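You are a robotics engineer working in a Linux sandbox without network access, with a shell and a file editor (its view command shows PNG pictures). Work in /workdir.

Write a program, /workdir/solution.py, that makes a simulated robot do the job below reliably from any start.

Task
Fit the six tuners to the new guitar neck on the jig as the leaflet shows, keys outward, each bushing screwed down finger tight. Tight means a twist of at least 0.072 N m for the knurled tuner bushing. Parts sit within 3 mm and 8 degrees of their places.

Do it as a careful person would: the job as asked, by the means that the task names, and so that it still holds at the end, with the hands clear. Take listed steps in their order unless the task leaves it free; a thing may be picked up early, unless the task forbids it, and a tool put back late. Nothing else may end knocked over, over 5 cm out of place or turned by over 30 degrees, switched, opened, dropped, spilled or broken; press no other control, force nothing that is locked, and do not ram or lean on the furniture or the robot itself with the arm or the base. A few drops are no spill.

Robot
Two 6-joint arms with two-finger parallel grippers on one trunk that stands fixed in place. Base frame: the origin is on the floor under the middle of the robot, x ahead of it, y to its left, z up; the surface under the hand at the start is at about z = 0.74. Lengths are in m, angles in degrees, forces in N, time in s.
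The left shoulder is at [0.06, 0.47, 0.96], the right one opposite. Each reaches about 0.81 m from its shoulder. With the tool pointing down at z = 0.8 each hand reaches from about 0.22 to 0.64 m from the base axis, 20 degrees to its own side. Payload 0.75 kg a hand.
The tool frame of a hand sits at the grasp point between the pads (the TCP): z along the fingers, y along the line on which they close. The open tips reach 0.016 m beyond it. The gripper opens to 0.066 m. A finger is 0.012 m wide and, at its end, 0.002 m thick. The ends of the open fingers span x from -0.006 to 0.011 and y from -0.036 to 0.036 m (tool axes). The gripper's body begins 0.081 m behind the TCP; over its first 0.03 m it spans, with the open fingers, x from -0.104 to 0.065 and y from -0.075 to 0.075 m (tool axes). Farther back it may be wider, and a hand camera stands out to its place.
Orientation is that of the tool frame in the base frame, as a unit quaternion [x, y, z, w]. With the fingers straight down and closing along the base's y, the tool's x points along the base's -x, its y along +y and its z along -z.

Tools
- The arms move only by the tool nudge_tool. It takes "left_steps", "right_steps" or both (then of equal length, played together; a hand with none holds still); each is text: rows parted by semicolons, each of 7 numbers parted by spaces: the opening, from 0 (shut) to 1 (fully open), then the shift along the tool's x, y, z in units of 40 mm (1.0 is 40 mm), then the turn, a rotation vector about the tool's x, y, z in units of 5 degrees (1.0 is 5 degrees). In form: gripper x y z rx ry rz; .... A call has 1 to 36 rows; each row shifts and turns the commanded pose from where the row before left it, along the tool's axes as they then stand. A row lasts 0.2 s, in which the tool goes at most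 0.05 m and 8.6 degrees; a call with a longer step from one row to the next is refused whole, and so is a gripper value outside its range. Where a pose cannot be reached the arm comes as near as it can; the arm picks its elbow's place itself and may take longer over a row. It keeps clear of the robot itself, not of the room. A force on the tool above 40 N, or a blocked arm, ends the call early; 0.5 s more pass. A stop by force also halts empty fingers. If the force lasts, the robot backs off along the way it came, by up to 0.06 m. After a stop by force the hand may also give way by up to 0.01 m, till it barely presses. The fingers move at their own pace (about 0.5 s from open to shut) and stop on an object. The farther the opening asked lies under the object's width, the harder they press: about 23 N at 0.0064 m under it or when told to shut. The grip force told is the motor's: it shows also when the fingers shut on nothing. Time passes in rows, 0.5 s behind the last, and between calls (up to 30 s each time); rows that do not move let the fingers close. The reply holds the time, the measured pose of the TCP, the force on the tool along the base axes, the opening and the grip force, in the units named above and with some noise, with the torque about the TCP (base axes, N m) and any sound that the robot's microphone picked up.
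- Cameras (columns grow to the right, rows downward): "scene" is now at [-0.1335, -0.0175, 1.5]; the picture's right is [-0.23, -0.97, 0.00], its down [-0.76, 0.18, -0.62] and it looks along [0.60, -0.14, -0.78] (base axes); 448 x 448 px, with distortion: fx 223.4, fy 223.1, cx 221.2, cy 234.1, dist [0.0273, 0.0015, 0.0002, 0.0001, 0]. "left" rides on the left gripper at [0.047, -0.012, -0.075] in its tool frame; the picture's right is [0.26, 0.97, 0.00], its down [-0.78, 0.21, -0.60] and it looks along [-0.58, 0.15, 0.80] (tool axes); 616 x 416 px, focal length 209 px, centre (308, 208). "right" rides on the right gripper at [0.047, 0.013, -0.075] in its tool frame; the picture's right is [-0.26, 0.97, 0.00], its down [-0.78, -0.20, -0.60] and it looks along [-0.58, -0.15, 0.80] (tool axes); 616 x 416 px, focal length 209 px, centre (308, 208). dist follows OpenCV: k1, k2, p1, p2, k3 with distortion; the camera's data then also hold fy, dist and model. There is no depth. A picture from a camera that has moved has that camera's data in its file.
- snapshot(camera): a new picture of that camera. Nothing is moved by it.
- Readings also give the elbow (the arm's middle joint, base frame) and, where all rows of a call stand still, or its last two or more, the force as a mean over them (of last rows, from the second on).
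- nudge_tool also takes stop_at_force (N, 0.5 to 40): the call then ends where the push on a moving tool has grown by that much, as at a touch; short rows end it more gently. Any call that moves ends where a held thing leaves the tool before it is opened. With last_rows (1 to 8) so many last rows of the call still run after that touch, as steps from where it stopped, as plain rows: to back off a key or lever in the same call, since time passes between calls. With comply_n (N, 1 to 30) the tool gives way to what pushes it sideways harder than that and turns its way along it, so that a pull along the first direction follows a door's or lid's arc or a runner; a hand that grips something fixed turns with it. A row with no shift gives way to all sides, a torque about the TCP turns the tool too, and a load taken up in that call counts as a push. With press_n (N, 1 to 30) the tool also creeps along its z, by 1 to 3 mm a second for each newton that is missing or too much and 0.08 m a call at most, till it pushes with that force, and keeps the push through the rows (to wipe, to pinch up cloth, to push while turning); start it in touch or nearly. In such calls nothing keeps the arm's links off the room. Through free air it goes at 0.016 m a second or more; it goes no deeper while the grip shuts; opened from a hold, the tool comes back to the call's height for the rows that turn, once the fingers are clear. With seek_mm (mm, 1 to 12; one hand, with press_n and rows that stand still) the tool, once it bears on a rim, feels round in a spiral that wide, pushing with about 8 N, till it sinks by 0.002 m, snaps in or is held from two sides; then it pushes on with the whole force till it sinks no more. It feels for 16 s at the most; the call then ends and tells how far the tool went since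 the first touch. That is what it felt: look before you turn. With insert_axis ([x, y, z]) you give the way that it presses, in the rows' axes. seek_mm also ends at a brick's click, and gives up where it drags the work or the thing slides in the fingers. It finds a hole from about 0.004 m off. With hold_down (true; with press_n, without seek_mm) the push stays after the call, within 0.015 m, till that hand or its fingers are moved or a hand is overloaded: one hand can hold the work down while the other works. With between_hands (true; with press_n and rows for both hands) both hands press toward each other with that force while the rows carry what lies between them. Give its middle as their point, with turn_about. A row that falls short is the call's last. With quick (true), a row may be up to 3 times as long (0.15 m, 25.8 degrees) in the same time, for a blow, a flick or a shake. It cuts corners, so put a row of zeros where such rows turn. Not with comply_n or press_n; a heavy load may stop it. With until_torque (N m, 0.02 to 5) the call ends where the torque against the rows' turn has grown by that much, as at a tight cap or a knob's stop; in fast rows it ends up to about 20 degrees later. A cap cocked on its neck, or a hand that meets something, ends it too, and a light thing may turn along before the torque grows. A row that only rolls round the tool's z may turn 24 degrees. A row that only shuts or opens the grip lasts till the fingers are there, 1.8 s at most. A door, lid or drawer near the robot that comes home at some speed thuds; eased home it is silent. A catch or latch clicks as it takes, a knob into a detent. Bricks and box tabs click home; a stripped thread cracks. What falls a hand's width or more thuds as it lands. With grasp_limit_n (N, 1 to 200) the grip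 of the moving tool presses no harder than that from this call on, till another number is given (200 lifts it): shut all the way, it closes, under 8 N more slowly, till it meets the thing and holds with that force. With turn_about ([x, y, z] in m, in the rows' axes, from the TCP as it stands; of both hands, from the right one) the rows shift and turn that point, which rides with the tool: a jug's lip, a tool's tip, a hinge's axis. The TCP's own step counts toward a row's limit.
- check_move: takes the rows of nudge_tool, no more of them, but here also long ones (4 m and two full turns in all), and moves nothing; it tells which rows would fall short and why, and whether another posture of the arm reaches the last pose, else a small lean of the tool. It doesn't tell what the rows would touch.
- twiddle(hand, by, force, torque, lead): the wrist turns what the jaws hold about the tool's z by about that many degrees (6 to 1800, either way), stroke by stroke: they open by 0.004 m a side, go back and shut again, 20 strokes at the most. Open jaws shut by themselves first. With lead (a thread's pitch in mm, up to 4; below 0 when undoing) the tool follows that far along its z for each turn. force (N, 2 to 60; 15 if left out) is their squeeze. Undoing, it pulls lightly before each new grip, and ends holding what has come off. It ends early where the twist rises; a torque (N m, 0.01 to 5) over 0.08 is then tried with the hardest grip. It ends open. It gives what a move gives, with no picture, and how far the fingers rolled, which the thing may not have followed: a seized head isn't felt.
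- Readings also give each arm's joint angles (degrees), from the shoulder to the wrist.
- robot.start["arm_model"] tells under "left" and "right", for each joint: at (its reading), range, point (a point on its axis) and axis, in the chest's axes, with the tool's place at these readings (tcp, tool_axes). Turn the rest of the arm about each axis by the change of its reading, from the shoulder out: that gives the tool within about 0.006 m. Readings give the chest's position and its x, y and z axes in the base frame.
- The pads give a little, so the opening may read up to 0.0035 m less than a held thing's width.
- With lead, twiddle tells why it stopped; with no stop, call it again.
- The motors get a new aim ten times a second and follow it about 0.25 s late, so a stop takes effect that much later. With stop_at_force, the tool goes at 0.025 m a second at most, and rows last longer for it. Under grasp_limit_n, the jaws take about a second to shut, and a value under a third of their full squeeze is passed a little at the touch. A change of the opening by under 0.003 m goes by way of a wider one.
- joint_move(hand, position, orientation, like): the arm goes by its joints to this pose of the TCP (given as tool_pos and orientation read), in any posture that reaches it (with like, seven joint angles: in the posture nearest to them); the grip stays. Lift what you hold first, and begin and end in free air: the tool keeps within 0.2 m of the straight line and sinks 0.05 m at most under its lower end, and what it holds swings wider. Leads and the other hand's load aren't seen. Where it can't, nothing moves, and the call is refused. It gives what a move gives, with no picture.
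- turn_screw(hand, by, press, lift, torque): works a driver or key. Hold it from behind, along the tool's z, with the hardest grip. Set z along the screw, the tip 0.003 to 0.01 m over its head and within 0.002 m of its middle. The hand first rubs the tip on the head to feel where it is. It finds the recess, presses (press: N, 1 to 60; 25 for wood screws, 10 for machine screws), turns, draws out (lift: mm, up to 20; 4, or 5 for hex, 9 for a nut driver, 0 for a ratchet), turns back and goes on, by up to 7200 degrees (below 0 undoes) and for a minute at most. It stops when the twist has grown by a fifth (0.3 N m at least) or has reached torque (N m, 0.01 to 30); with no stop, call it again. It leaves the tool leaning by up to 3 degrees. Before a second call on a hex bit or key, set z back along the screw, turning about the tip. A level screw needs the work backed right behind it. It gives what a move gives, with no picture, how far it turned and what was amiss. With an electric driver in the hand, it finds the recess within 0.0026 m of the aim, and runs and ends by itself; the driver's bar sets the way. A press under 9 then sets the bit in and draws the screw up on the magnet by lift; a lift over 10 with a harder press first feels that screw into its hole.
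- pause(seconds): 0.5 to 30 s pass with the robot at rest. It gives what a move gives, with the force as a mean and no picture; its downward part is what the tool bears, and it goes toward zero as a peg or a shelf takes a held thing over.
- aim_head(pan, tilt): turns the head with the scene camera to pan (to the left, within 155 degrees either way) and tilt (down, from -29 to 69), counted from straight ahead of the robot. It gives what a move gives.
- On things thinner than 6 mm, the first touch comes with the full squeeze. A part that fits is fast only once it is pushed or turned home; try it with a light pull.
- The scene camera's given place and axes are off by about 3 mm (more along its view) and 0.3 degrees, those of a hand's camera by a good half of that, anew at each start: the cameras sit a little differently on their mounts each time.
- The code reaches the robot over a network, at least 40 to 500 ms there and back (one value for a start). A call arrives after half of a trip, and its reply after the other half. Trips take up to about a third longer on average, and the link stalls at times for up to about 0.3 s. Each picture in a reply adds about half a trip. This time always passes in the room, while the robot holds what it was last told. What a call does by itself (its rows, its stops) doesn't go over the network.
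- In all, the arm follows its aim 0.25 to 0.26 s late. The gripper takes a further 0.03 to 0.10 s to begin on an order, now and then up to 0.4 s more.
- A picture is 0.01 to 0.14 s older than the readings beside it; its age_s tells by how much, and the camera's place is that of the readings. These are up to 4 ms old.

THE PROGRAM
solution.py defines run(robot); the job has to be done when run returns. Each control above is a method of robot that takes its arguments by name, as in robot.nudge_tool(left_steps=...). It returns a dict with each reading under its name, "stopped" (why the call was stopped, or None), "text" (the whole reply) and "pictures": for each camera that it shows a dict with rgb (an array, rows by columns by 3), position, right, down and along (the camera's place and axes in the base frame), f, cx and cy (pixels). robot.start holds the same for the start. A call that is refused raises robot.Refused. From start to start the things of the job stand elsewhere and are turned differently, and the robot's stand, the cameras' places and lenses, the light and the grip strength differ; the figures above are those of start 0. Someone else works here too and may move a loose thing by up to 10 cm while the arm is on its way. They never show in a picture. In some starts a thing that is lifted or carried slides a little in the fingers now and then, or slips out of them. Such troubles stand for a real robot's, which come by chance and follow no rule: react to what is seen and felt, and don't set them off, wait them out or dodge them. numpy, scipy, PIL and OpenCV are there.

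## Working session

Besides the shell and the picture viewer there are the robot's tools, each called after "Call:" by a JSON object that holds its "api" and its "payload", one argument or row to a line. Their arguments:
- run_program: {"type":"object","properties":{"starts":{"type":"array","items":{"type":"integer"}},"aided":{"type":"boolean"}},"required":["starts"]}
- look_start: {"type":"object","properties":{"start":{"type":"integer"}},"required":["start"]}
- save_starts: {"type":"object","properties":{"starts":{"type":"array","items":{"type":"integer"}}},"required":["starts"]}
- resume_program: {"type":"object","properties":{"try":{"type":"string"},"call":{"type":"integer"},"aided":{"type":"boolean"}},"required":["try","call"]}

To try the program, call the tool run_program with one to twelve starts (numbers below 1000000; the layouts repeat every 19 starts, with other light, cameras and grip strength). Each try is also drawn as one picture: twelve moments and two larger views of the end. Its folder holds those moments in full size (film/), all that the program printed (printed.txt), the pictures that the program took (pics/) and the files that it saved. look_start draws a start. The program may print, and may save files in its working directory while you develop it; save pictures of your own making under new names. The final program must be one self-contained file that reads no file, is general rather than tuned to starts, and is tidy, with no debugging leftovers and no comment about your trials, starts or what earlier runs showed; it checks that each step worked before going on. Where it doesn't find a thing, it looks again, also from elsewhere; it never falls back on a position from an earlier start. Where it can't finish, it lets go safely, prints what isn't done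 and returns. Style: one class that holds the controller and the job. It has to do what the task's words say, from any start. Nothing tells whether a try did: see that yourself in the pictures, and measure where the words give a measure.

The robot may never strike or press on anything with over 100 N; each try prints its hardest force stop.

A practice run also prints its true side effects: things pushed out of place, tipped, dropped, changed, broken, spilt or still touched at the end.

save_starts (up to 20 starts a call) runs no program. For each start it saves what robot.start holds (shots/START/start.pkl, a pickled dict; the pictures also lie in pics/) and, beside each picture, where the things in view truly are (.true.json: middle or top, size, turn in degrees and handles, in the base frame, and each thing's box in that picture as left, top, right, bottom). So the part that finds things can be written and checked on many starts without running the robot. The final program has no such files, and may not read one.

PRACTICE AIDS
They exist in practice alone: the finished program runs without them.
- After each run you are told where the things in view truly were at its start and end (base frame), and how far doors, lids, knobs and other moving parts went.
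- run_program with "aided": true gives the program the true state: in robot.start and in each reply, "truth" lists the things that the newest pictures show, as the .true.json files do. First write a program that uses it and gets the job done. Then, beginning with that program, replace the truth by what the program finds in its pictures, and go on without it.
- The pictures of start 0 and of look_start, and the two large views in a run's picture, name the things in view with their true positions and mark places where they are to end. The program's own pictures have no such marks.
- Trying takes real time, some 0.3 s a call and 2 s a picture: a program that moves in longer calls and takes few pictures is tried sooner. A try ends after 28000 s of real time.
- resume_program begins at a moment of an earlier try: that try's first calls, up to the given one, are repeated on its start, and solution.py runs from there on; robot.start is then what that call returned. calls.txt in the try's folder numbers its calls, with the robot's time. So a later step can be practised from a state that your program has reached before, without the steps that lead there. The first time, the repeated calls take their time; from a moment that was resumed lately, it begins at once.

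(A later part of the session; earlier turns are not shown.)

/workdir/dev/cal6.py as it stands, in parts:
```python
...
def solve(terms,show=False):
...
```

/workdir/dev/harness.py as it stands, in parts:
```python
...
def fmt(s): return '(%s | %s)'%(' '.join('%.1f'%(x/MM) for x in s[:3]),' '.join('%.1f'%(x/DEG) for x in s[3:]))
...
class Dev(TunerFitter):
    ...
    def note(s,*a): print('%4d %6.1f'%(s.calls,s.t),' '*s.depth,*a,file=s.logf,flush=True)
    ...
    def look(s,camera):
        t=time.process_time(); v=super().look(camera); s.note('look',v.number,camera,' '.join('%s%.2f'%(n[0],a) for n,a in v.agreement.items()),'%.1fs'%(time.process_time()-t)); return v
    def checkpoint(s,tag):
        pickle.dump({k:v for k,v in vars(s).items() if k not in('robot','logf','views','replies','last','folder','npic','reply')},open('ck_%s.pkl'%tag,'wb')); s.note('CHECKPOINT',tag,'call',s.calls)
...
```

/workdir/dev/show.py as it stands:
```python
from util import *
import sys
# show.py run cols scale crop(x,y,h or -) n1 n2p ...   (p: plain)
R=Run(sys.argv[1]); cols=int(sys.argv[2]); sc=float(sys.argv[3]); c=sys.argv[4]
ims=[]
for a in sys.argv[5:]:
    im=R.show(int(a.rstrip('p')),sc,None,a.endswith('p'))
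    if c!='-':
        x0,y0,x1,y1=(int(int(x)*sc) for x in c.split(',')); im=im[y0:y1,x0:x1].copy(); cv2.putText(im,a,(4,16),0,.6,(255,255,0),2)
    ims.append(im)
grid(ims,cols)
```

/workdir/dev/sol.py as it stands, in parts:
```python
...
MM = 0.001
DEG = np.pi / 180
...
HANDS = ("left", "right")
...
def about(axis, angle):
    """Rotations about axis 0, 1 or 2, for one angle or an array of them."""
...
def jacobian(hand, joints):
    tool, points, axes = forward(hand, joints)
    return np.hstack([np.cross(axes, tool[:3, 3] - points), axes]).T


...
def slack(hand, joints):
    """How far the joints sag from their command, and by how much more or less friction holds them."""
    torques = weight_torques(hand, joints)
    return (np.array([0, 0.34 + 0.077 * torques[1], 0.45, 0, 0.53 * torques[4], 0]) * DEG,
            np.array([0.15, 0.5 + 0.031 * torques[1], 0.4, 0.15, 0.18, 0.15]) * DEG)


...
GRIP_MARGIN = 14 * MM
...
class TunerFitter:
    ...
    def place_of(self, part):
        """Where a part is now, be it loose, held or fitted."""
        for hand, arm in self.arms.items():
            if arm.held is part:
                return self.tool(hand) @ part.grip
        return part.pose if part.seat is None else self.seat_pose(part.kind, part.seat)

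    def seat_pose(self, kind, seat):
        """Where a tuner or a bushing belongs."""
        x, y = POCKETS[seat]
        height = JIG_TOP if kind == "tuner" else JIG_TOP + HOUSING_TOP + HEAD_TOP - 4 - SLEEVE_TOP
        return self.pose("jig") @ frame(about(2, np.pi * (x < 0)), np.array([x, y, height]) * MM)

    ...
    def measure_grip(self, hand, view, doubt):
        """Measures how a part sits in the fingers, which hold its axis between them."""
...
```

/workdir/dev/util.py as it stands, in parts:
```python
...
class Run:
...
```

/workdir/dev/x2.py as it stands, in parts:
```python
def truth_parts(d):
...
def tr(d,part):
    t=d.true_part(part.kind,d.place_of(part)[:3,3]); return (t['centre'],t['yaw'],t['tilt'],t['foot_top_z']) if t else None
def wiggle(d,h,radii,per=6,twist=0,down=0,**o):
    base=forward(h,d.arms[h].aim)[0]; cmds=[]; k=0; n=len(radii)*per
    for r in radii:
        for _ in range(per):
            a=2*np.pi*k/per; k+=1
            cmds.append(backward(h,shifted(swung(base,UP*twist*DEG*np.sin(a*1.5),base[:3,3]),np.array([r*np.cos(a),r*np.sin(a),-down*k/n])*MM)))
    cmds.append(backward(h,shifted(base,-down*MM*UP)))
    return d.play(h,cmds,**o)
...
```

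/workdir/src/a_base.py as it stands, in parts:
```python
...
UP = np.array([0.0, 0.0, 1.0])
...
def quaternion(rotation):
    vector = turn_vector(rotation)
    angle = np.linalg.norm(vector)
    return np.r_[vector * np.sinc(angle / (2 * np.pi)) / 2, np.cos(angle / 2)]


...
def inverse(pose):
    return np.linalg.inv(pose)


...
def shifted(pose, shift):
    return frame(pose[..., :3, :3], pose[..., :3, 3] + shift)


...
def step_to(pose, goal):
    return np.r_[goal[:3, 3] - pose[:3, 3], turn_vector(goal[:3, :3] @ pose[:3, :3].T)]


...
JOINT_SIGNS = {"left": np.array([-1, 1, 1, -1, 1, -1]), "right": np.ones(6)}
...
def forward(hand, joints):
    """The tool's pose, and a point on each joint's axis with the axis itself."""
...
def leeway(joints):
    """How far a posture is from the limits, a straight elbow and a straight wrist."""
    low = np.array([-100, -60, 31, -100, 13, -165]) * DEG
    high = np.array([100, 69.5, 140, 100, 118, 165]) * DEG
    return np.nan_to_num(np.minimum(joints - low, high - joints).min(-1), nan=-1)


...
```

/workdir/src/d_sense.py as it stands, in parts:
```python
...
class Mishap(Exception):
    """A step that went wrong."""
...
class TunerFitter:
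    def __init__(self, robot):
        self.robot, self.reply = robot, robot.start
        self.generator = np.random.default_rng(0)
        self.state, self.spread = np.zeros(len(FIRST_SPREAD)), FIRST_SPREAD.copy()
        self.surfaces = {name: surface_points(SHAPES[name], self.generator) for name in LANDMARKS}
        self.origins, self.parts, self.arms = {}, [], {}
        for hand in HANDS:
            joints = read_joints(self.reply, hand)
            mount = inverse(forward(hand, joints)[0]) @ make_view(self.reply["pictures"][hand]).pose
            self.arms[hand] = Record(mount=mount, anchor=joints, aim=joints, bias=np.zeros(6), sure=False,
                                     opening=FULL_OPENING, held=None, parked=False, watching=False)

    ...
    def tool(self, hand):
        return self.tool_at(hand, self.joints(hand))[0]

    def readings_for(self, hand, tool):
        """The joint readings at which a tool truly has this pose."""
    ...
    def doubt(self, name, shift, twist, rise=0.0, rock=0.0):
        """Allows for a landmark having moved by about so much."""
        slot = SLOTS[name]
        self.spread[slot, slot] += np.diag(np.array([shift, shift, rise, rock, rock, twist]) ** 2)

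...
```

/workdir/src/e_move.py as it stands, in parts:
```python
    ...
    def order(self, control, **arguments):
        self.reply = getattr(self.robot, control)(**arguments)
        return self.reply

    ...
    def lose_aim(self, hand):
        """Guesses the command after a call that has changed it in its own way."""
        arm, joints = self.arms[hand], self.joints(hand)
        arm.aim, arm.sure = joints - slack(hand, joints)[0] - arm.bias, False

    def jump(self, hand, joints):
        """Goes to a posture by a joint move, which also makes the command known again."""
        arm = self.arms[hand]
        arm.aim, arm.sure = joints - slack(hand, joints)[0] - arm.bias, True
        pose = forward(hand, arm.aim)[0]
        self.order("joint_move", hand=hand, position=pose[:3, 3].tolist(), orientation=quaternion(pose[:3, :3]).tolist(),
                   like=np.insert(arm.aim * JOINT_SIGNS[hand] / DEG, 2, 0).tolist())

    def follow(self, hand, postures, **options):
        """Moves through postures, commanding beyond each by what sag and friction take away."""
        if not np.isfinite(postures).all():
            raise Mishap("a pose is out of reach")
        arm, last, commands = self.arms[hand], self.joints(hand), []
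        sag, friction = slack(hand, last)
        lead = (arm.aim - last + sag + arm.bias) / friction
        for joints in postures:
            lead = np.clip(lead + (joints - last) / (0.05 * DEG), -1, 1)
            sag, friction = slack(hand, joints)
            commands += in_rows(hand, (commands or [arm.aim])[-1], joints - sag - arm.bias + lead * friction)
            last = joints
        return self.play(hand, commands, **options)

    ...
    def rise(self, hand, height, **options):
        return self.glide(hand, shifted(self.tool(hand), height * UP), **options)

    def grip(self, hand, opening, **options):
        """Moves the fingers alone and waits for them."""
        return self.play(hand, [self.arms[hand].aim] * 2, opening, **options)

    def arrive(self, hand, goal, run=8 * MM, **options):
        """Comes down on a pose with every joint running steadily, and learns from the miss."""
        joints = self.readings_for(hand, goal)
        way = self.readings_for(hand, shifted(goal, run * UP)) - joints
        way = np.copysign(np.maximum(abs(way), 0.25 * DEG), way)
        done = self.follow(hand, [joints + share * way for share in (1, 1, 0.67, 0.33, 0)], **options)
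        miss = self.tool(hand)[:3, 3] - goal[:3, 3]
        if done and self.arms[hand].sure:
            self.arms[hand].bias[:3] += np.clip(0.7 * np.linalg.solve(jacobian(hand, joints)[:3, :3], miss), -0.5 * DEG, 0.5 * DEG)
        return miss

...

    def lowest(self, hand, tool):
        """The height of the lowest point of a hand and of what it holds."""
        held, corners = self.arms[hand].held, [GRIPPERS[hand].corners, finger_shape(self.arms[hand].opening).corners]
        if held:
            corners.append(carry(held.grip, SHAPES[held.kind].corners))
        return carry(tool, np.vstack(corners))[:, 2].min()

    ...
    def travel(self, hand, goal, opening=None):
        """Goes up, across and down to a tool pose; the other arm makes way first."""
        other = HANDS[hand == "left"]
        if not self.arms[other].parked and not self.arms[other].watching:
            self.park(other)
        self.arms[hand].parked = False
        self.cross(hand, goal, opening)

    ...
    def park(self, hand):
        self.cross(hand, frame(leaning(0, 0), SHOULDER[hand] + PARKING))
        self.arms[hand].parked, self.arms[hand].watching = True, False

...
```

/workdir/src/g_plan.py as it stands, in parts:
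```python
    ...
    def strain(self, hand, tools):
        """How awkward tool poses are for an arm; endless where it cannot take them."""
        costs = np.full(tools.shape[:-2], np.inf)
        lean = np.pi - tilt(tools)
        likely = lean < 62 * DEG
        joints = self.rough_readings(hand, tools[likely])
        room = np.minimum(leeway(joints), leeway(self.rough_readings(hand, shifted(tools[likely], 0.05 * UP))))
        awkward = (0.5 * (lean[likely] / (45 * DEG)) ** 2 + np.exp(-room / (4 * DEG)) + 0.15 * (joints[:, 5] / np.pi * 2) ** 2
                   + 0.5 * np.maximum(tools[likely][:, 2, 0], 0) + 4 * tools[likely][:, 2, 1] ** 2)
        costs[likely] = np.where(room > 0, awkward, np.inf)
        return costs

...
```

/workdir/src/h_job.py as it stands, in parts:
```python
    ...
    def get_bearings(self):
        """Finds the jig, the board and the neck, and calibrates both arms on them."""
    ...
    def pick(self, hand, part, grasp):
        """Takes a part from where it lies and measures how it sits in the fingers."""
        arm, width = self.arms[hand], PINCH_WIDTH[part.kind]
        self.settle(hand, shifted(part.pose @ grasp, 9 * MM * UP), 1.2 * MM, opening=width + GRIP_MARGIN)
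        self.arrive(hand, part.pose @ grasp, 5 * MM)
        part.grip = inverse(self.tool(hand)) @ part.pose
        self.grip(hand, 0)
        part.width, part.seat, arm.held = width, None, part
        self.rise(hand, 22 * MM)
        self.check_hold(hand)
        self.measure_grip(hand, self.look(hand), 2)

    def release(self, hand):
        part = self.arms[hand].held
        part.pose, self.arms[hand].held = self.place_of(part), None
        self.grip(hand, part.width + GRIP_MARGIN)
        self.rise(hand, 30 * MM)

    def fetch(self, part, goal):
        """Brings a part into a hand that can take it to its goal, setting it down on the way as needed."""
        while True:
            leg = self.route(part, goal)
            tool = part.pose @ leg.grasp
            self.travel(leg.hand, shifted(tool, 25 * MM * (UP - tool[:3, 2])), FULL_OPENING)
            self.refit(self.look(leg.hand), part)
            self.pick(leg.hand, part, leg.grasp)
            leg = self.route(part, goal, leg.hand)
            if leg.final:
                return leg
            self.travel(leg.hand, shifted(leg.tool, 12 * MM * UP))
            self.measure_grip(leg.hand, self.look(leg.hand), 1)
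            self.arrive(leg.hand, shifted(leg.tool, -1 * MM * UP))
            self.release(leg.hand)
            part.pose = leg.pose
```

Call:
{"api": "run_program", "payload": {
  "starts": [0,1,2],
  "aided": true
}}

```text
start 0: the program ran to its end; ended at 272 s after 183 calls; force stops 0; side effects: none; picture: runs/011_start0/film.png
truly, at the start (base frame, m): machine head tuner middle [0.489, 0.169, 0.772], turned 178.0 degrees; machine head tuner middle [0.64, 0.23, 0.76], turned -125.0 degrees; machine head tuner middle [0.295, -0.042, 0.76], turned 162.0 degrees; machine head tuner middle [0.413, 0.078, 0.772], turned -175.0 degrees; machine head tuner middle [0.469, -0.096, 0.76], turned -177.0 degrees; machine head tuner middle [0.305, 0.087, 0.76], turned -148.0 degrees; new guitar neck middle [0.391, -0.296, 0.781], turned -91.0 degrees; knurled tuner bushing middle [0.34, 0.263, 0.747], turned 8.0 degrees; knurled tuner bushing middle [0.391, 0.304, 0.748], turned -148.0 degrees; knurled tuner bushing middle [0.435, 0.238, 0.76], turned -23.0 degrees; knurled tuner bushing middle [0.319, 0.179, 0.748], turned -39.0 degrees; knurled tuner bushing middle [0.502, 0.285, 0.748], turned -179.0 degrees; knurled tuner bushing middle [0.449, 0.177, 0.76], turned 36.0 degrees; tuner board middle [0.475, 0.165, 0.749], turned -90.0 degrees; neck board middle [0.391, -0.319, 0.756], turned -91.0 degrees; tuner jig middle [0.545, -0.275, 0.759], turned -90.0 degrees
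truly, at the end (base frame, m): machine head tuner middle [0.489, 0.169, 0.772], turned 178.0 degrees; machine head tuner middle [0.64, 0.23, 0.76], turned -125.0 degrees; machine head tuner middle [0.295, -0.042, 0.76], turned 162.0 degrees; machine head tuner middle [0.413, 0.078, 0.772], turned -175.0 degrees; machine head tuner middle [0.469, -0.096, 0.76], turned -177.0 degrees; machine head tuner middle [0.305, 0.087, 0.76], turned -148.0 degrees; new guitar neck middle [0.391, -0.296, 0.781], turned -91.0 degrees; knurled tuner bushing middle [0.34, 0.263, 0.747], turned 8.0 degrees; knurled tuner bushing middle [0.391, 0.304, 0.748], turned -148.0 degrees; knurled tuner bushing middle [0.435, 0.238, 0.76], turned -23.0 degrees; knurled tuner bushing middle [0.319, 0.179, 0.748], turned -39.0 degrees; knurled tuner bushing middle [0.502, 0.285, 0.748], turned -179.0 degrees; knurled tuner bushing middle [0.449, 0.177, 0.76], turned 36.0 degrees; tuner jig middle [0.545, -0.275, 0.759], turned -90.0 degrees; neck board middle [0.391, -0.319, 0.756], turned -91.0 degrees; tuner board middle [0.475, 0.165, 0.749], turned -90.0 degrees

start 1: the program ran to its end; ended at 21 s after 15 calls; force stops 0; side effects: none; picture: runs/011_start1/film.png
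truly, at the start (base frame, m): machine head tuner middle [0.42, 0.242, 0.772], turned -89.0 degrees; machine head tuner middle [0.643, 0.125, 0.76], turned -62.0 degrees; machine head tuner middle [0.464, 0.169, 0.772], turned 108.0 degrees; machine head tuner middle [0.595, 0.221, 0.772], turned 41.0 degrees; machine head tuner middle [0.557, 0.317, 0.76], turned 28.0 degrees; machine head tuner middle [0.47, 0.1, 0.772], turned 87.0 degrees; new guitar neck middle [0.401, -0.352, 0.781], turned -97.0 degrees; knurled tuner bushing middle [0.29, -0.073, 0.748], turned 84.0 degrees; knurled tuner bushing middle [0.343, 0.061, 0.748], turned 141.0 degrees; knurled tuner bushing middle [0.439, 0.056, 0.748], turned 6.0 degrees; knurled tuner bushing middle [0.345, 0.123, 0.76], turned 14.0 degrees; knurled tuner bushing middle [0.441, 0.287, 0.748], turned -110.0 degrees; knurled tuner bushing middle [0.288, 0.176, 0.748], turned 170.0 degrees; neck board middle [0.398, -0.375, 0.756], turned -97.0 degrees; tuner jig middle [0.545, -0.275, 0.759], turned -90.0 degrees; tuner board middle [0.475, 0.165, 0.749], turned -90.0 degrees
truly, at the end (base frame, m): machine head tuner middle [0.42, 0.242, 0.772], turned -89.0 degrees; machine head tuner middle [0.643, 0.125, 0.76], turned -62.0 degrees; machine head tuner middle [0.464, 0.169, 0.772], turned 108.0 degrees; machine head tuner middle [0.595, 0.221, 0.772], turned 41.0 degrees; machine head tuner middle [0.557, 0.317, 0.76], turned 28.0 degrees; machine head tuner middle [0.47, 0.1, 0.772], turned 87.0 degrees; new guitar neck middle [0.401, -0.352, 0.781], turned -97.0 degrees; knurled tuner bushing middle [0.29, -0.073, 0.748], turned 84.0 degrees; knurled tuner bushing middle [0.343, 0.061, 0.748], turned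 141.0 degrees; knurled tuner bushing middle [0.439, 0.056, 0.748], turned 6.0 degrees; knurled tuner bushing middle [0.345, 0.123, 0.76], turned 14.0 degrees; knurled tuner bushing middle [0.441, 0.287, 0.748], turned -110.0 degrees; knurled tuner bushing middle [0.288, 0.176, 0.748], turned 170.0 degrees; tuner board middle [0.475, 0.165, 0.749], turned -90.0 degrees; red mini plug middle [0.724, 0.162, 0.745], turned 90.0 degrees; red mini plug middle [0.724, 0.198, 0.745], turned 90.0 degrees
^^^^^^^^^
  File "solution.py", line 1368, in f
    d=s.dev; d.calls+=1; r=getattr(s.r,name)(**k)
                           ~~~~~~~~~~~~~~~~~^^^^^
           ~~~~~~~~~~~~^^
Refused: row 2 steps farther than a row can; nothing moved

start 2: the program ran to its end; ended at 313 s after 183 calls; force stops 0; side effects: none; picture: runs/011_start2/film.png
truly, at the start (base frame, m): machine head tuner middle [0.443, 0.277, 0.764], turned 44.0 degrees; machine head tuner middle [0.654, 0.219, 0.76], turned -14.0 degrees; machine head tuner middle [0.51, 0.303, 0.76], turned 132.0 degrees; machine head tuner middle [0.592, 0.209, 0.772], turned -105.0 degrees; machine head tuner middle [0.45, 0.11, 0.772], turned 83.0 degrees; machine head tuner middle [0.618, 0.09, 0.766], turned 138.0 degrees; new guitar neck middle [0.398, -0.327, 0.781], turned -93.0 degrees; knurled tuner bushing middle [0.357, 0.08, 0.76], turned 158.0 degrees; knurled tuner bushing middle [0.43, 0.207, 0.76], turned 65.0 degrees; knurled tuner bushing middle [0.297, 0.178, 0.748], turned 156.0 degrees; knurled tuner bushing middle [0.51, 0.197, 0.76], turned -153.0 degrees; knurled tuner bushing middle [0.463, 0.168, 0.76], turned -112.0 degrees; tuner board middle [0.475, 0.165, 0.749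], turned -90.0 degrees; neck board middle [0.397, -0.349, 0.756], turned -93.0 degrees; tuner jig middle [0.545, -0.275, 0.759], turned -90.0 degrees
truly, at the end (base frame, m): machine head tuner middle [0.443, 0.277, 0.764], turned 44.0 degrees; machine head tuner middle [0.654, 0.219, 0.76], turned -14.0 degrees; machine head tuner middle [0.51, 0.303, 0.76], turned 132.0 degrees; machine head tuner middle [0.592, 0.209, 0.772], turned -105.0 degrees; machine head tuner middle [0.45, 0.11, 0.772], turned 83.0 degrees; machine head tuner middle [0.618, 0.09, 0.766], turned 138.0 degrees; new guitar neck middle [0.398, -0.327, 0.781], turned -93.0 degrees; knurled tuner bushing middle [0.357, 0.08, 0.76], turned 158.0 degrees; knurled tuner bushing middle [0.43, 0.207, 0.76], turned 65.0 degrees; knurled tuner bushing middle [0.297, 0.178, 0.748], turned 156.0 degrees; knurled tuner bushing middle [0.51, 0.197, 0.76], turned -153.0 degrees; knurled tuner bushing middle [0.463, 0.168, 0.76], turned -112.0 degrees; neck board middle [0.397, -0.349, 0.756], turned -93.0 degrees; tuner jig middle [0.545, -0.275, 0.759], turned -90.0 degrees; tuner board middle [0.475, 0.165, 0.749], turned -90.0 degrees; tuner leaflet middle [0.785, -0.215, 0.873], turned -84.0 degrees
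```

```bash
cd /workdir; cat > dev/t5.py <<'E'
from util import *
import sys
np.set_printoptions(precision=2)
for r in sys.argv[1:]:
    h,out=pickle.load(open(f'/workdir/runs/{r}/fine.pkl','rb')); print(r,h,out[0][1]/DEG,'fr',slack(h,out[0][1])[1]/DEG)
    for m in sorted(set(o[0] for o in out)):
        o=[x for x in out if x[0]==m]; e=np.array([x[3]-x[1] for x in o]); J=jacobian(h,o[0][1]); 
        Rz=about(2,-o[0][1][0]); p=e@J[:3].T@Rz.T; cr=np.array([x[4]-x[3] for x in o])@J[:3].T@Rz.T
        print(m,'t%.1f'%np.mean([x[5] for x in o]),'mean',e.mean(0)/DEG,'sd',e.std(0)/DEG,'mm(rad,tan,z)',p.mean(0)/MM,p.std(0)/MM,'creep',np.sqrt((cr**2).mean(0))/MM)
E
cd dev; python t5.py 011_start0 011_start2; tail -22 ../runs/011_start1/log.txt | head -5 | cut -c1-200
```

```text
011_start0 right [39.98 32.16 85.77 -0.03 36.93 -0.13] fr [0.15 0.81 0.4  0.15 0.18 0.15]
A t1.6 mean [-0.06  0.13  0.07  0.09 -0.13 -0.24] sd [0.08 0.12 0.28 0.2  0.28 0.23] mm(rad,tan,z) [-0.21 -0.45 -1.55] [0.6  0.6  0.41] creep [0.09 0.19 0.26]
B t1.7 mean [-0.05  0.01  0.05  0.01 -0.05 -0.12] sd [0.07 0.05 0.11 0.14 0.17 0.22] mm(rad,tan,z) [-0.13 -0.45 -0.33] [0.18 0.47 0.38] creep [0.24 0.43 0.94]
C t1.4 mean [ 0.01  0.1  -0.04 -0.01 -0.05 -0.06] sd [0.17 0.23 0.39 0.15 0.27 0.18] mm(rad,tan,z) [ 0.2   0.07 -0.68] [1.12 1.69 0.81] creep [0.19 0.36 0.73]
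D t3.4 mean [-0.04  0.19  0.01 -0.03  0.1  -0.09] sd [0.08 0.11 0.22 0.2  0.23 0.27] mm(rad,tan,z) [-0.69 -0.43 -2.1 ] [0.79 0.56 1.23] creep [0.08 0.17 0.21]
E t3.4 mean [-0.09  0.32 -0.01 -0.04 -0.09  0.09] sd [0.07 0.08 0.11 0.13 0.15 0.21] mm(rad,tan,z) [-0.24 -1.   -3.  ] [0.35 0.71 0.55] creep [0.09 0.17 0.27]
F t2.6 mean [-0.15  0.2  -0.1   0.15 -0.06 -0.35] sd [0.1  0.19 0.28 0.15 0.21 0.25] mm(rad,tan,z) [ 0.44 -1.15 -1.19] [1.18 0.87 1.84] creep [0.1  0.14 0.1 ]
G t2.8 mean [-0.15  0.25  0.13  0.13 -0.17 -0.14] sd [0.07 0.1  0.14 0.15 0.09 0.21] mm(rad,tan,z) [-0.59 -1.21 -2.96] [0.55 0.77 0.87] creep [0.08 0.06 0.37]
011_start2 right [ 39.97  21.41 101.05  -0.2   48.42  -0.28] fr [0.15 0.76 0.4  0.15 0.18 0.15]
A t1.8 mean [ 0.1   0.09 -0.17 -0.02  0.14  0.13] sd [0.1  0.14 0.19 0.11 0.21 0.15] mm(rad,tan,z) [0.46 0.77 0.11] [0.54 0.6  0.43] creep [0.19 0.08 0.35]
B t2.1 mean [-0.06 -0.04  0.03  0.06 -0.07 -0.14] sd [0.06 0.08 0.11 0.14 0.15 0.16] mm(rad,tan,z) [ 0.11 -0.35  0.2 ] [0.29 0.25 0.31] creep [0.35 0.24 0.93]
C t1.6 mean [-0.04  0.01  0.01  0.03 -0.04 -0.08] sd [0.13 0.12 0.23 0.11 0.24 0.16] mm(rad,tan,z) [ 0.07 -0.25 -0.06] [0.57 0.8  0.66] creep [0.45 0.31 0.86]
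D t3.6 mean [ 0.    0.08 -0.08  0.    0.1  -0.03] sd [0.07 0.1  0.16 0.14 0.22 0.16] mm(rad,tan,z) [-0.    0.03 -0.33] [0.41 0.47 0.52] creep [0.14 0.12 0.26]
E t3.6 mean [ 0.03  0.1  -0.05 -0.14  0.09  0.41] sd [0.09 0.08 0.07 0.14 0.17 0.26] mm(rad,tan,z) [-0.18 -0.13 -0.63] [0.72 0.65 0.63] creep [0.25 0.12 0.46]
F t2.8 mean [ 0.11 -0.05 -0.22 -0.03  0.24  0.12] sd [0.07 0.08 0.14 0.08 0.1  0.19] mm(rad,tan,z) [0.62 0.76 1.34] [0.83 0.55 0.77] creep [0.09 0.05 0.1 ]
G t3.0 mean [ 0.1   0.14 -0.12 -0.07 -0.01  0.45] sd [0.07 0.09 0.12 0.17 0.13 0.23] mm(rad,tan,z) [ 0.55  0.58 -0.49] [0.45 0.53 0.65] creep [0.13 0.03 0.21]
         ~~~~~~~~~~^^^
  File "solution.py", line 1457, in experiment
    if m=='F': c1=q-sag; d.play(h,[c1+a*fr*sg for a in (2.4,-2,1.7,-1.4,1.2,-1,.8,-.6,.4,0)])
                         ~~~~~~^^^^^^^^^^^^^^^^^^^^^^^^^^^^^^^^^^^^^^^^^^^^^^^^^^^^^^^^^^^^^^
  File "solution.py", line 997, in play
```

```bash
cd /workdir/dev; cat > /tmp/a.py <<'E'
from util import *
rows=[]
for r in ['009_start7','009_start26','009_start14','010_start7','010_start14','010_start1']:
    R=Run(r)
    for c,name,k,rep in R.replies:
        for h in HANDS:
            if h+'_force' in rep: rows.append((rep[h+'_joint angles'][3],np.linalg.norm(rep[h+'_force'][:2]),bool(rep['stopped'])))
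rows=np.array(rows); rows[:,0]=abs(rows[:,0])
for a in range(20,90,5):
    s=rows[(rows[:,0]>=a)&(rows[:,0]<a+5)]
    if len(s): print(a,len(s),np.percentile(s[:,1],[50,90,100]),s[:,2].sum())
R=Run('010_start1')
for c,name,k,rep in R.replies[-9:]: print(c,name,rep['left_joint angles'],rep['left_force'],rep['left_tool_pos'])
E
PYTHONPATH=. python /tmp/a.py
```

```text
Traceback (most recent call last):
  File "/tmp/a.py", line 1, in <module>
    from util import *
  File "/workdir/dev/util.py", line 1, in <module>
    from sol import *
  File "/workdir/dev/sol.py", line 11, in <module>
    import cv2
ModuleNotFoundError: No module named 'cv2'
```

```bash
cd /workdir/dev; python - < /tmp/a.py
```

```text
20 1 [24.112 24.112 24.112] 0.0
25 4 [15.91  20.463 22.142] 3.0
30 2 [12.629 21.467 23.676] 0.0
35 34 [ 9.593 26.981 32.275] 0.0
40 46 [10.794 28.145 33.484] 0.0
45 35 [18.777 24.231 31.195] 0.0
50 31 [ 4.81  23.402 28.32 ] 0.0
55 24 [17.343 20.778 27.215] 0.0
60 28 [15.83  18.51  20.682] 0.0
65 30 [15.254 19.153 24.115] 0.0
70 48 [12.926 17.147 21.349] 1.0
75 36 [ 3.545 12.73  19.499] 0.0
80 29 [11.669 16.015 19.426] 0.0
85 66 [12.179 15.169 17.698] 0.0
28 nudge_tool [41.5, 45.4, 0.0, 79.9, -13.6, 82.3, 153.5] [-9.8, 9.2, 4.1] [0.3983, 0.233, 0.7821]
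29 nudge_tool [41.5, 45.5, 0.0, 79.9, -13.7, 82.3, 153.5] [-7.5, 8.5, 3.8] [0.3984, 0.2327, 0.7821]
30 nudge_tool [41.6, 42.9, 0.0, 79.9, -13.7, 84.7, 152.8] [3.7, -2.9, -6.8] [0.3984, 0.2322, 0.8042]
32 nudge_tool [43.8, 63.0, 0.0, 39.7, 26.3, 44.5, -41.5] [0.9, -0.6, 3.5] [0.5215, -0.058, 0.8233]
34 nudge_tool [43.7, 66.2, 0.0, 29.6, 22.6, 53.2, -37.7] [16.1, -15.2, -1.2] [0.5242, -0.0592, 0.837]
35 nudge_tool [43.8, 66.3, 0.0, 29.9, 23.4, 52.3, -38.5] [11.6, -11.8, -1.3] [0.5236, -0.0622, 0.8363]
36 nudge_tool [43.8, 65.6, 0.0, 27.4, 22.5, 53.1, -36.9] [9.3, -7.6, -0.7] [0.5294, -0.0652, 0.8606]
38 nudge_tool [43.8, 64.3, 0.0, 25.1, 21.5, 56.1, -35.4] [-10.8, 10.8, 0.6] [0.5296, -0.065, 0.8867]
39 joint_move [43.8, 64.1, 0.0, 24.8, 21.4, 56.2, -35.5] [-17.0, 17.1, -1.1] [0.5306, -0.0653, 0.8911]
```

```bash
cd /workdir/dev; python show.py 010_start7 2 1.5 - 3p 4p 7p 14p; python - <<'E'
from util import *
for r in ('011_start0','011_start2'):
    h,out=pickle.load(open(f'/workdir/runs/{r}/fine.pkl','rb'))
    o=[x for x in out if x[0]=='B']; J=jacobian(h,o[0][1]); Rz=about(2,-o[0][1][0])
    for k in (3,4):
        p=np.array([x[k]-x[1] for x in o])@J[:3].T@Rz.T; print(p.mean(0)/MM,p.std(0)/MM)
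E
```

```text
[-0.129 -0.449 -0.332] [0.185 0.471 0.376]
[-0.318 -0.766 -1.197] [0.165 0.69  0.349]
[ 0.111 -0.354  0.197] [0.294 0.247 0.314]
[-0.132 -0.426 -0.613] [0.292 0.297 0.567]
```

View /tmp/m.png

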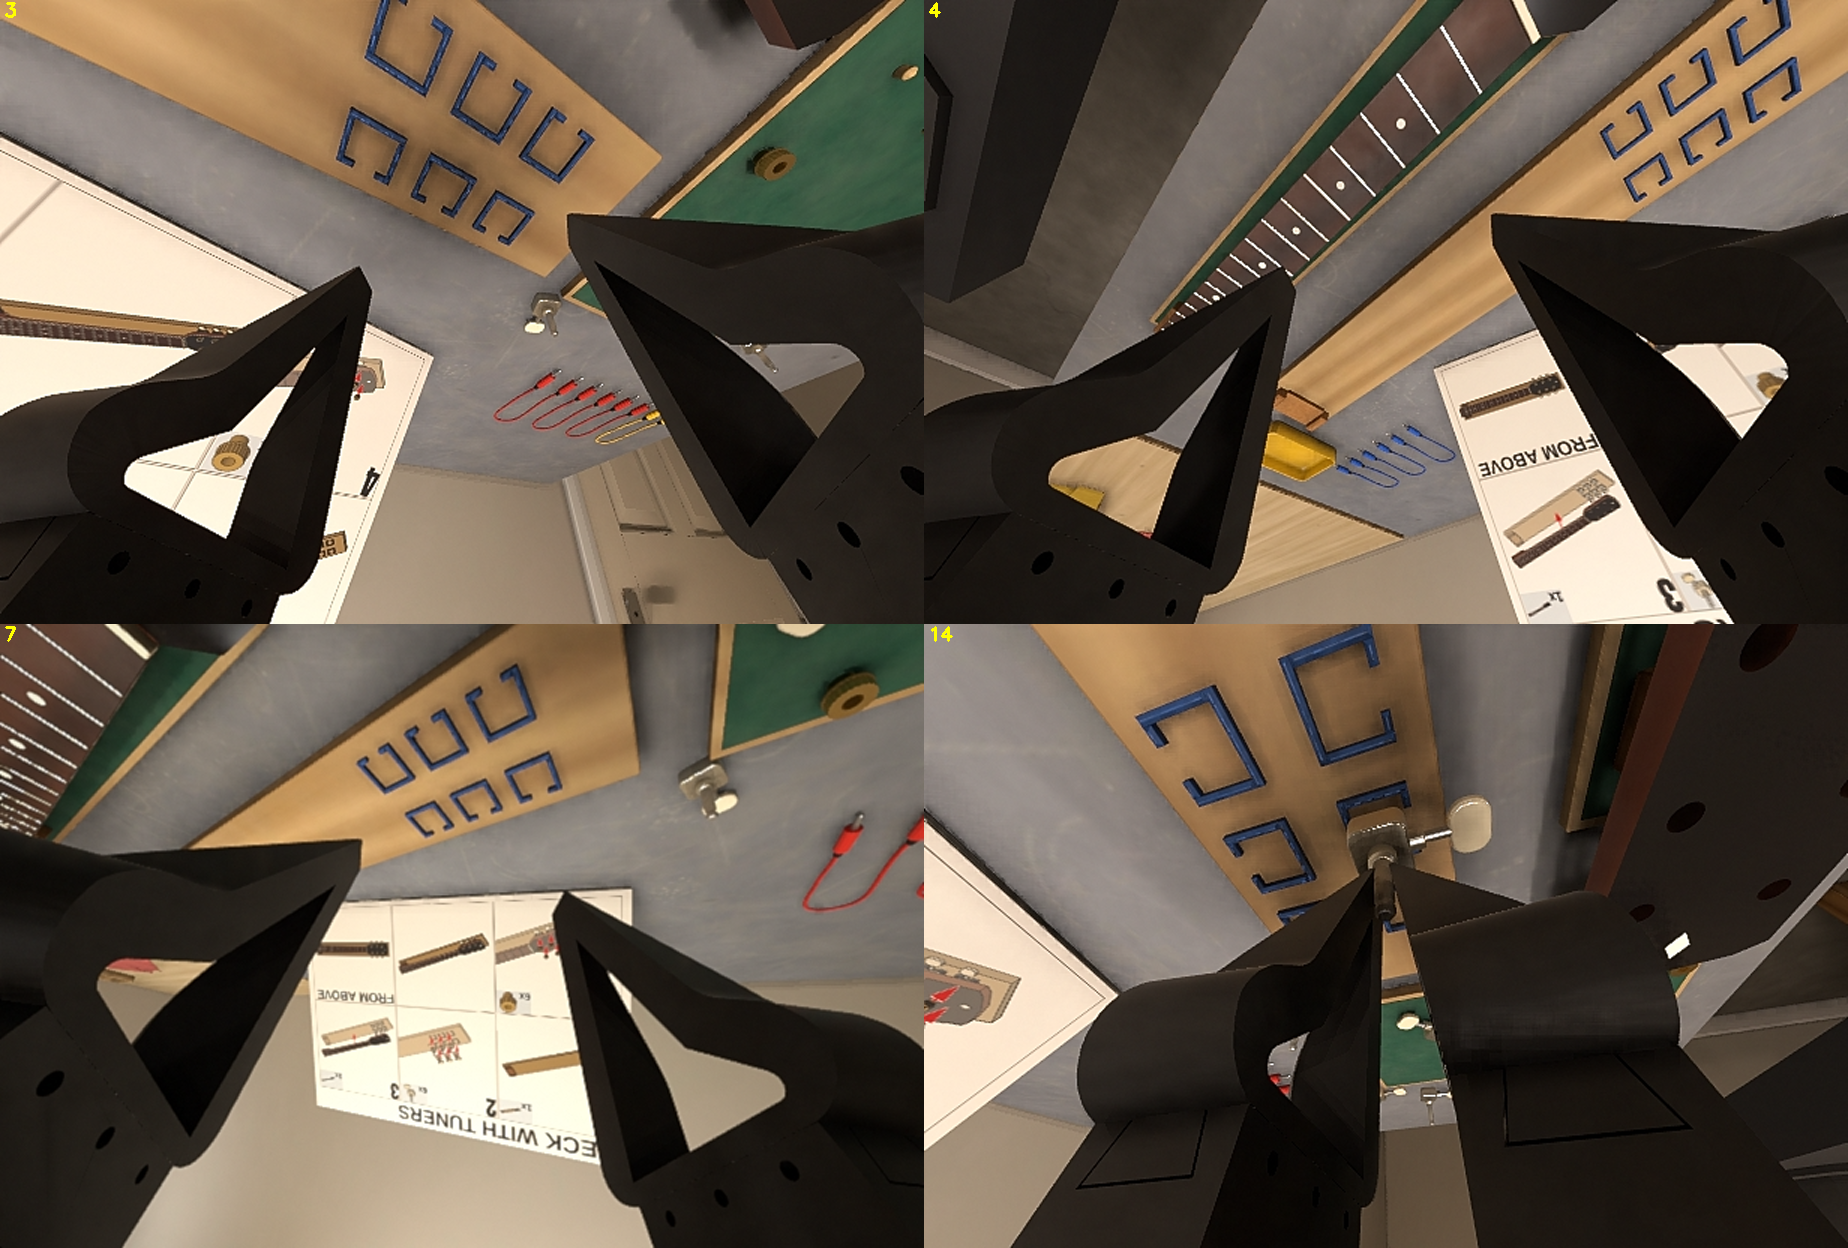

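```bash
cd /workdir
python - <<'E'
p='src/e_move.py'; s=open(p).read()
a=s.index('    def jump('); b=s.index('    def follow(')
s=s[:a]+'''    def command(self, hand, joints):
        """Commands a posture by a joint move, which is more exact than rows and makes the command known."""
        pose = forward(hand, joints)[0]
        self.order("joint_move", hand=hand, position=pose[:3, 3].tolist(), orientation=quaternion(pose[:3, :3]).tolist(),
                   like=np.insert(joints * JOINT_SIGNS[hand] / DEG, 2, 0).tolist())
        self.arms[hand].aim, self.arms[hand].sure = joints, True
        if self.reply["stopped"]:
            self.lose_aim(hand)

    def jump(self, hand, joints):
        self.command(hand, joints - slack(hand, joints)[0] - self.arms[hand].bias)

'''+s[b:]
a=s.index('    def arrive('); b=s.index('    def lowest(')
s=s[:a]+'''    def arrive(self, hand, goal, run=8 * MM):
        """Comes down on a pose with every joint running against its friction, and learns from the miss."""
        arm, joints = self.arms[hand], self.readings_for(hand, goal)
        way = self.readings_for(hand, shifted(goal, run * UP)) - joints
        if not np.isfinite(way).all():
            raise Mishap("a pose is out of reach")
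        sag, friction = slack(hand, joints)
        way, lead = np.copysign(np.maximum(abs(way), 0.2 * DEG), way), np.copysign(friction, way)
        self.jump(hand, joints + way + lead)
        self.jump(hand, joints - lead)
        miss = self.tool(hand)[:3, 3] - goal[:3, 3]
        arm.arrivals += 1
        gain = max(0.9 / arm.arrivals, 0.4) * arm.sure
        arm.bias[:3] += np.clip(gain * np.linalg.solve(jacobian(hand, joints)[:3, :3], miss), -0.6 * DEG, 0.6 * DEG)
        return miss

    def settle(self, hand, goal, tolerance, run=8 * MM):
        """Arrives at a pose again and again, till it is met closely enough."""
        for _ in range(5):
            if np.linalg.norm(self.arrive(hand, goal, run) * (1, 1, 0.3)) < tolerance:
                break

    def sink(self, hand, depth):
        """Lowers the command straight down from where the tool is."""
        lower = self.readings_for(hand, shifted(self.tool(hand), -depth * UP))
        self.command(hand, self.arms[hand].aim + lower - self.joints(hand))

'''+s[b:]
s=s.replace('''        self.arms[hand].parked = False
        self.cross''','''        self.arms[hand].parked, self.arms[hand].arrivals = False, 0
        self.cross''')
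open(p,'w').write(s)
p='src/d_sense.py'; s=open(p).read()
s=s.replace("bias=np.zeros(6), sure=False,","bias=np.zeros(6), sure=False, arrivals=0,")
open(p,'w').write(s)
p='src/a_base.py'; s=open(p).read()
s=s.replace("low = np.array([-100, -60, 31, -100, 13, -165])","low = np.array([-100, -60, 37, -100, 13, -165])")
open(p,'w').write(s)
p='src/g_plan.py'; s=open(p).read()
s=s.replace("""np.exp(-room / (4 * DEG)) + 0.15""","""np.exp(-room / (4 * DEG))
                   + 2 * np.exp(-(joints[:, 2] - 37 * DEG) / (10 * DEG)) + 0.15""")
open(p,'w').write(s)
p='src/h_job.py'; s=open(p).read()
s=s.replace("""        self.settle(hand, shifted(part.pose @ grasp, 9 * MM * UP), 1.2 * MM, opening=width + GRIP_MARGIN)
        self.arrive(hand, part.pose @ grasp, 5 * MM)
""","""        self.grip(hand, width + GRIP_MARGIN)
        self.settle(hand, shifted(part.pose @ grasp, 9 * MM * UP), 0.9 * MM)
        self.sink(hand, self.tool(hand)[2, 3] - (part.pose @ grasp)[2, 3] - 0.8 * MM)
""")
s=s.replace("""        part.grip = inverse(self.tool(hand)) @ part.pose
        self.grip(hand, 0)
""","""        self.grip(hand, 0)
        part.grip = inverse(self.tool(hand)) @ part.pose
""")
s=s.replace("""            self.arrive(leg.hand, shifted(leg.tool, -1 * MM * UP))
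""","""            self.arrive(leg.hand, shifted(leg.pose @ inverse(part.grip), 4 * MM * UP))
            self.sink(leg.hand, self.place_of(part)[2, 3] - leg.pose[2, 3] + 2 * MM)
""")
open(p,'w').write(s)
E
python - <<'E'
s=open('/workdir/dev/x2.py').read()
open('/workdir/dev/common.py','w').write(s[:s.index('def wiggle')])
E
cat > dev/x4.py <<'E'
def insert(d,h,part,seat,off=(0,0)):
    S=lambda: d.seat_pose('tuner',seat)
    goal=lambda z: shifted(S()@inverse(part.grip),np.r_[off,z]*MM)
    rel=lambda: fmt(step_to(S(),d.place_of(part)))
    d.settle(h,goal(6.5),0.4*MM); at=rel()
    d.sink(h,d.place_of(part)[2,3]-S()[2,3]+2*MM); before=rel()
    d.doubt('jig',.3*MM,.05*DEG)
    d.measure_grip(h,d.look(h),1); d.note('RESULT',at,before,rel(),tr(d,part),d.pose('jig')[:2,3]*1000)
    return (d.place_of(part)-S())[2,3]<1.7*MM
def experiment(d):
    k=int(d.folder.split('start')[-1])
    d.get_bearings(); truth_parts(d); d.checkpoint('survey')
    tuners=[p for p in d.parts if p.kind=='tuner' and p.tilt<3]
    if k in(14,1):
        seat=1; part=tuners[0]; h=d.fetch(part,d.seat_pose('tuner',seat)).hand
        d.travel(h,shifted(d.seat_pose('tuner',seat)@inverse(part.grip),14*MM*UP)); d.note(d.joints(h)/DEG)
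        for i in range(16):
            d.measure_grip(h,d.look(h),1); insert(d,h,part,seat); d.rise(h,14*MM)
        return
    for seat,part in zip(range(6),tuners):
        h=d.fetch(part,d.seat_pose('tuner',seat)).hand
        d.travel(h,shifted(d.seat_pose('tuner',seat)@inverse(part.grip),14*MM*UP)); d.note(d.joints(h)/DEG)
        for i in range(8):
            d.measure_grip(h,d.look(h),1)
            if insert(d,h,part,seat): break
            d.rise(h,10*MM)
        d.release(h); part.seat=seat
        d.look(h); d.note('AFTER',tr(d,part))
    d.park(h); d.checkpoint('tuners')
E
python tools/build.py dev/harness.py dev/common.py dev/x4.py
```

```text
1494 lines
```

Call:
{"api": "run_program", "payload": {
  "starts": [7,14,1],
  "aided": true
}}

```text
start 7: the program ran to its end; ended at 331 s after 194 calls; force stops 0; side effects: none; picture: runs/012_start7/film.png
truly, at the start (base frame, m): machine head tuner middle [0.267, 0.084, 0.76], turned 22.0 degrees; machine head tuner middle [0.589, 0.028, 0.76], turned -69.0 degrees; machine head tuner middle [0.485, 0.063, 0.772], turned -133.0 degrees; machine head tuner middle [0.504, 0.266, 0.76], turned 75.0 degrees; machine head tuner middle [0.565, 0.237, 0.76], turned 92.0 degrees; machine head tuner middle [0.278, 0.258, 0.76], turned 3.0 degrees; new guitar neck middle [0.34, -0.323, 0.781], turned -93.0 degrees; knurled tuner bushing middle [0.539, 0.072, 0.76], turned -8.0 degrees; knurled tuner bushing middle [0.319, 0.029, 0.76], turned -15.0 degrees; knurled tuner bushing middle [0.416, 0.047, 0.76], turned 56.0 degrees; knurled tuner bushing middle [0.317, 0.239, 0.747], turned -51.0 degrees; knurled tuner bushing middle [0.28, 0.194, 0.748], turned 53.0 degrees; knurled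 tuner bushing middle [0.407, 0.236, 0.747], turned 47.0 degrees; tuner board middle [0.425, 0.115, 0.749], turned -90.0 degrees; neck board middle [0.339, -0.346, 0.756], turned -93.0 degrees; tuner jig middle [0.495, -0.325, 0.759], turned -90.0 degrees
truly, at the end (base frame, m): machine head tuner middle [0.533, -0.068, 0.781], turned -90.0 degrees; machine head tuner middle [0.533, -0.11, 0.781], turned -90.0 degrees; machine head tuner middle [0.532, -0.151, 0.781], turned -89.0 degrees; machine head tuner middle [0.458, -0.068, 0.781], turned 90.0 degrees; machine head tuner middle [0.458, -0.11, 0.781], turned 90.0 degrees; machine head tuner middle [0.457, -0.152, 0.781], turned 90.0 degrees; new guitar neck middle [0.34, -0.323, 0.781], turned -93.0 degrees; knurled tuner bushing middle [0.416, 0.047, 0.76], turned 56.0 degrees; knurled tuner bushing middle [0.407, 0.236, 0.747], turned 47.0 degrees; neck board middle [0.339, -0.346, 0.756], turned -93.0 degrees; tuner jig middle [0.495, -0.325, 0.759], turned -90.0 degrees; yellow scrap tray middle [0.565, -0.732, 0.753], turned -90.0 degrees; blue mini plug middle [0.674, -0.552, 0.745], turned 90.0 degrees; tuner board middle [0.425, 0.115, 0.749], turned -90.0 degrees

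start 14: the program ran to its end; ended at 226 s after 224 calls; force stops 0; side effects: nk tuner is still touched; picture: runs/012_start14/film.png
truly, at the start (base frame, m): machine head tuner middle [0.544, 0.409, 0.76], turned -154.0 degrees; machine head tuner middle [0.624, 0.335, 0.772], turned -76.0 degrees; machine head tuner middle [0.455, 0.205, 0.772], turned -122.0 degrees; machine head tuner middle [0.563, 0.157, 0.763], turned 80.0 degrees; machine head tuner middle [0.412, 0.319, 0.772], turned -65.0 degrees; machine head tuner middle [0.447, 0.402, 0.76], turned -24.0 degrees; new guitar neck middle [0.459, -0.268, 0.781], turned -93.0 degrees; knurled tuner bushing middle [0.515, 0.316, 0.76], turned 139.0 degrees; knurled tuner bushing middle [0.636, 0.184, 0.76], turned 119.0 degrees; knurled tuner bushing middle [0.625, 0.376, 0.748], turned -74.0 degrees; knurled tuner bushing middle [0.51, 0.129, 0.748], turned 116.0 degrees; knurled tuner bushing middle [0.382, 0.376, 0.748], turned 179.0 degrees; knurled tuner bushing middle [0.346, 0.249, 0.748], turned 98.0 degrees; tuner board middle [0.525, 0.265, 0.749], turned -90.0 degrees; neck board middle [0.457, -0.29, 0.756], turned -93.0 degrees; tuner jig middle [0.595, -0.175, 0.759], turned -90.0 degrees
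truly, at the end (base frame, m): machine head tuner middle [0.642, 0.036, 0.79], turned -89.0 degrees; machine head tuner middle [0.455, 0.205, 0.772], turned -122.0 degrees; machine head tuner middle [0.563, 0.157, 0.763], turned 80.0 degrees; machine head tuner middle [0.412, 0.319, 0.772], turned -65.0 degrees; machine head tuner middle [0.447, 0.402, 0.76], turned -24.0 degrees; new guitar neck middle [0.459, -0.268, 0.781], turned -93.0 degrees; knurled tuner bushing middle [0.382, 0.376, 0.748], turned 179.0 degrees; tuner jig middle [0.595, -0.175, 0.759], turned -90.0 degrees; tuner leaflet middle [0.842, -0.079, 0.873], turned -81.0 degrees; tuner board middle [0.525, 0.265, 0.749], turned -90.0 degrees; neck board middle [0.457, -0.29, 0.756], turned -93.0 degrees; red harness lead middle [0.849, 0.281, 0.742]; yellow scrap tray middle [0.665, -0.582, 0.753], turned -90.0 degrees
~~~~~~~~~^^^^^^^^^^^^^
  File "solution.py", line 1385, in f
    d=s.dev; d.calls+=1; r=getattr(s.r,name)(**k)
                           ~~~~~~~~~~~~~~~~~^^^^^
           ~~~~~~~~~~~~^^
Refused: it found no way there; nothing moved

start 1: the program ran to its end; ended at 231 s after 237 calls; force stops 0; side effects: nk tuner is still touched; picture: runs/012_start1/film.png
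truly, at the start (base frame, m): machine head tuner middle [0.42, 0.242, 0.772], turned -89.0 degrees; machine head tuner middle [0.643, 0.125, 0.76], turned -62.0 degrees; machine head tuner middle [0.464, 0.169, 0.772], turned 108.0 degrees; machine head tuner middle [0.595, 0.221, 0.772], turned 41.0 degrees; machine head tuner middle [0.557, 0.317, 0.76], turned 28.0 degrees; machine head tuner middle [0.47, 0.1, 0.772], turned 87.0 degrees; new guitar neck middle [0.401, -0.352, 0.781], turned -97.0 degrees; knurled tuner bushing middle [0.29, -0.073, 0.748], turned 84.0 degrees; knurled tuner bushing middle [0.343, 0.061, 0.748], turned 141.0 degrees; knurled tuner bushing middle [0.439, 0.056, 0.748], turned 6.0 degrees; knurled tuner bushing middle [0.345, 0.123, 0.76], turned 14.0 degrees; knurled tuner bushing middle [0.441, 0.287, 0.748], turned -110.0 degrees; knurled tuner bushing middle [0.288, 0.176, 0.748], turned 170.0 degrees; neck board middle [0.398, -0.375, 0.756], turned -97.0 degrees; tuner jig middle [0.545, -0.275, 0.759], turned -90.0 degrees; tuner board middle [0.475, 0.165, 0.749], turned -90.0 degrees
truly, at the end (base frame, m): machine head tuner middle [0.581, -0.058, 0.796], turned -90.0 degrees; machine head tuner middle [0.643, 0.125, 0.76], turned -62.0 degrees; machine head tuner middle [0.464, 0.169, 0.772], turned 108.0 degrees; machine head tuner middle [0.595, 0.221, 0.772], turned 41.0 degrees; machine head tuner middle [0.557, 0.317, 0.76], turned 28.0 degrees; machine head tuner middle [0.47, 0.1, 0.772], turned 87.0 degrees; new guitar neck middle [0.401, -0.352, 0.781], turned -97.0 degrees; knurled tuner bushing middle [0.29, -0.073, 0.748], turned 84.0 degrees; knurled tuner bushing middle [0.343, 0.061, 0.748],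 turned 141.0 degrees; knurled tuner bushing middle [0.439, 0.056, 0.748], turned 6.0 degrees; tuner leaflet middle [0.784, -0.126, 0.873], turned -94.0 degrees; tuner jig middle [0.545, -0.275, 0.759], turned -90.0 degrees; tuner board middle [0.475, 0.165, 0.749], turned -90.0 degrees; neck board middle [0.398, -0.375, 0.756], turned -97.0 degrees
```

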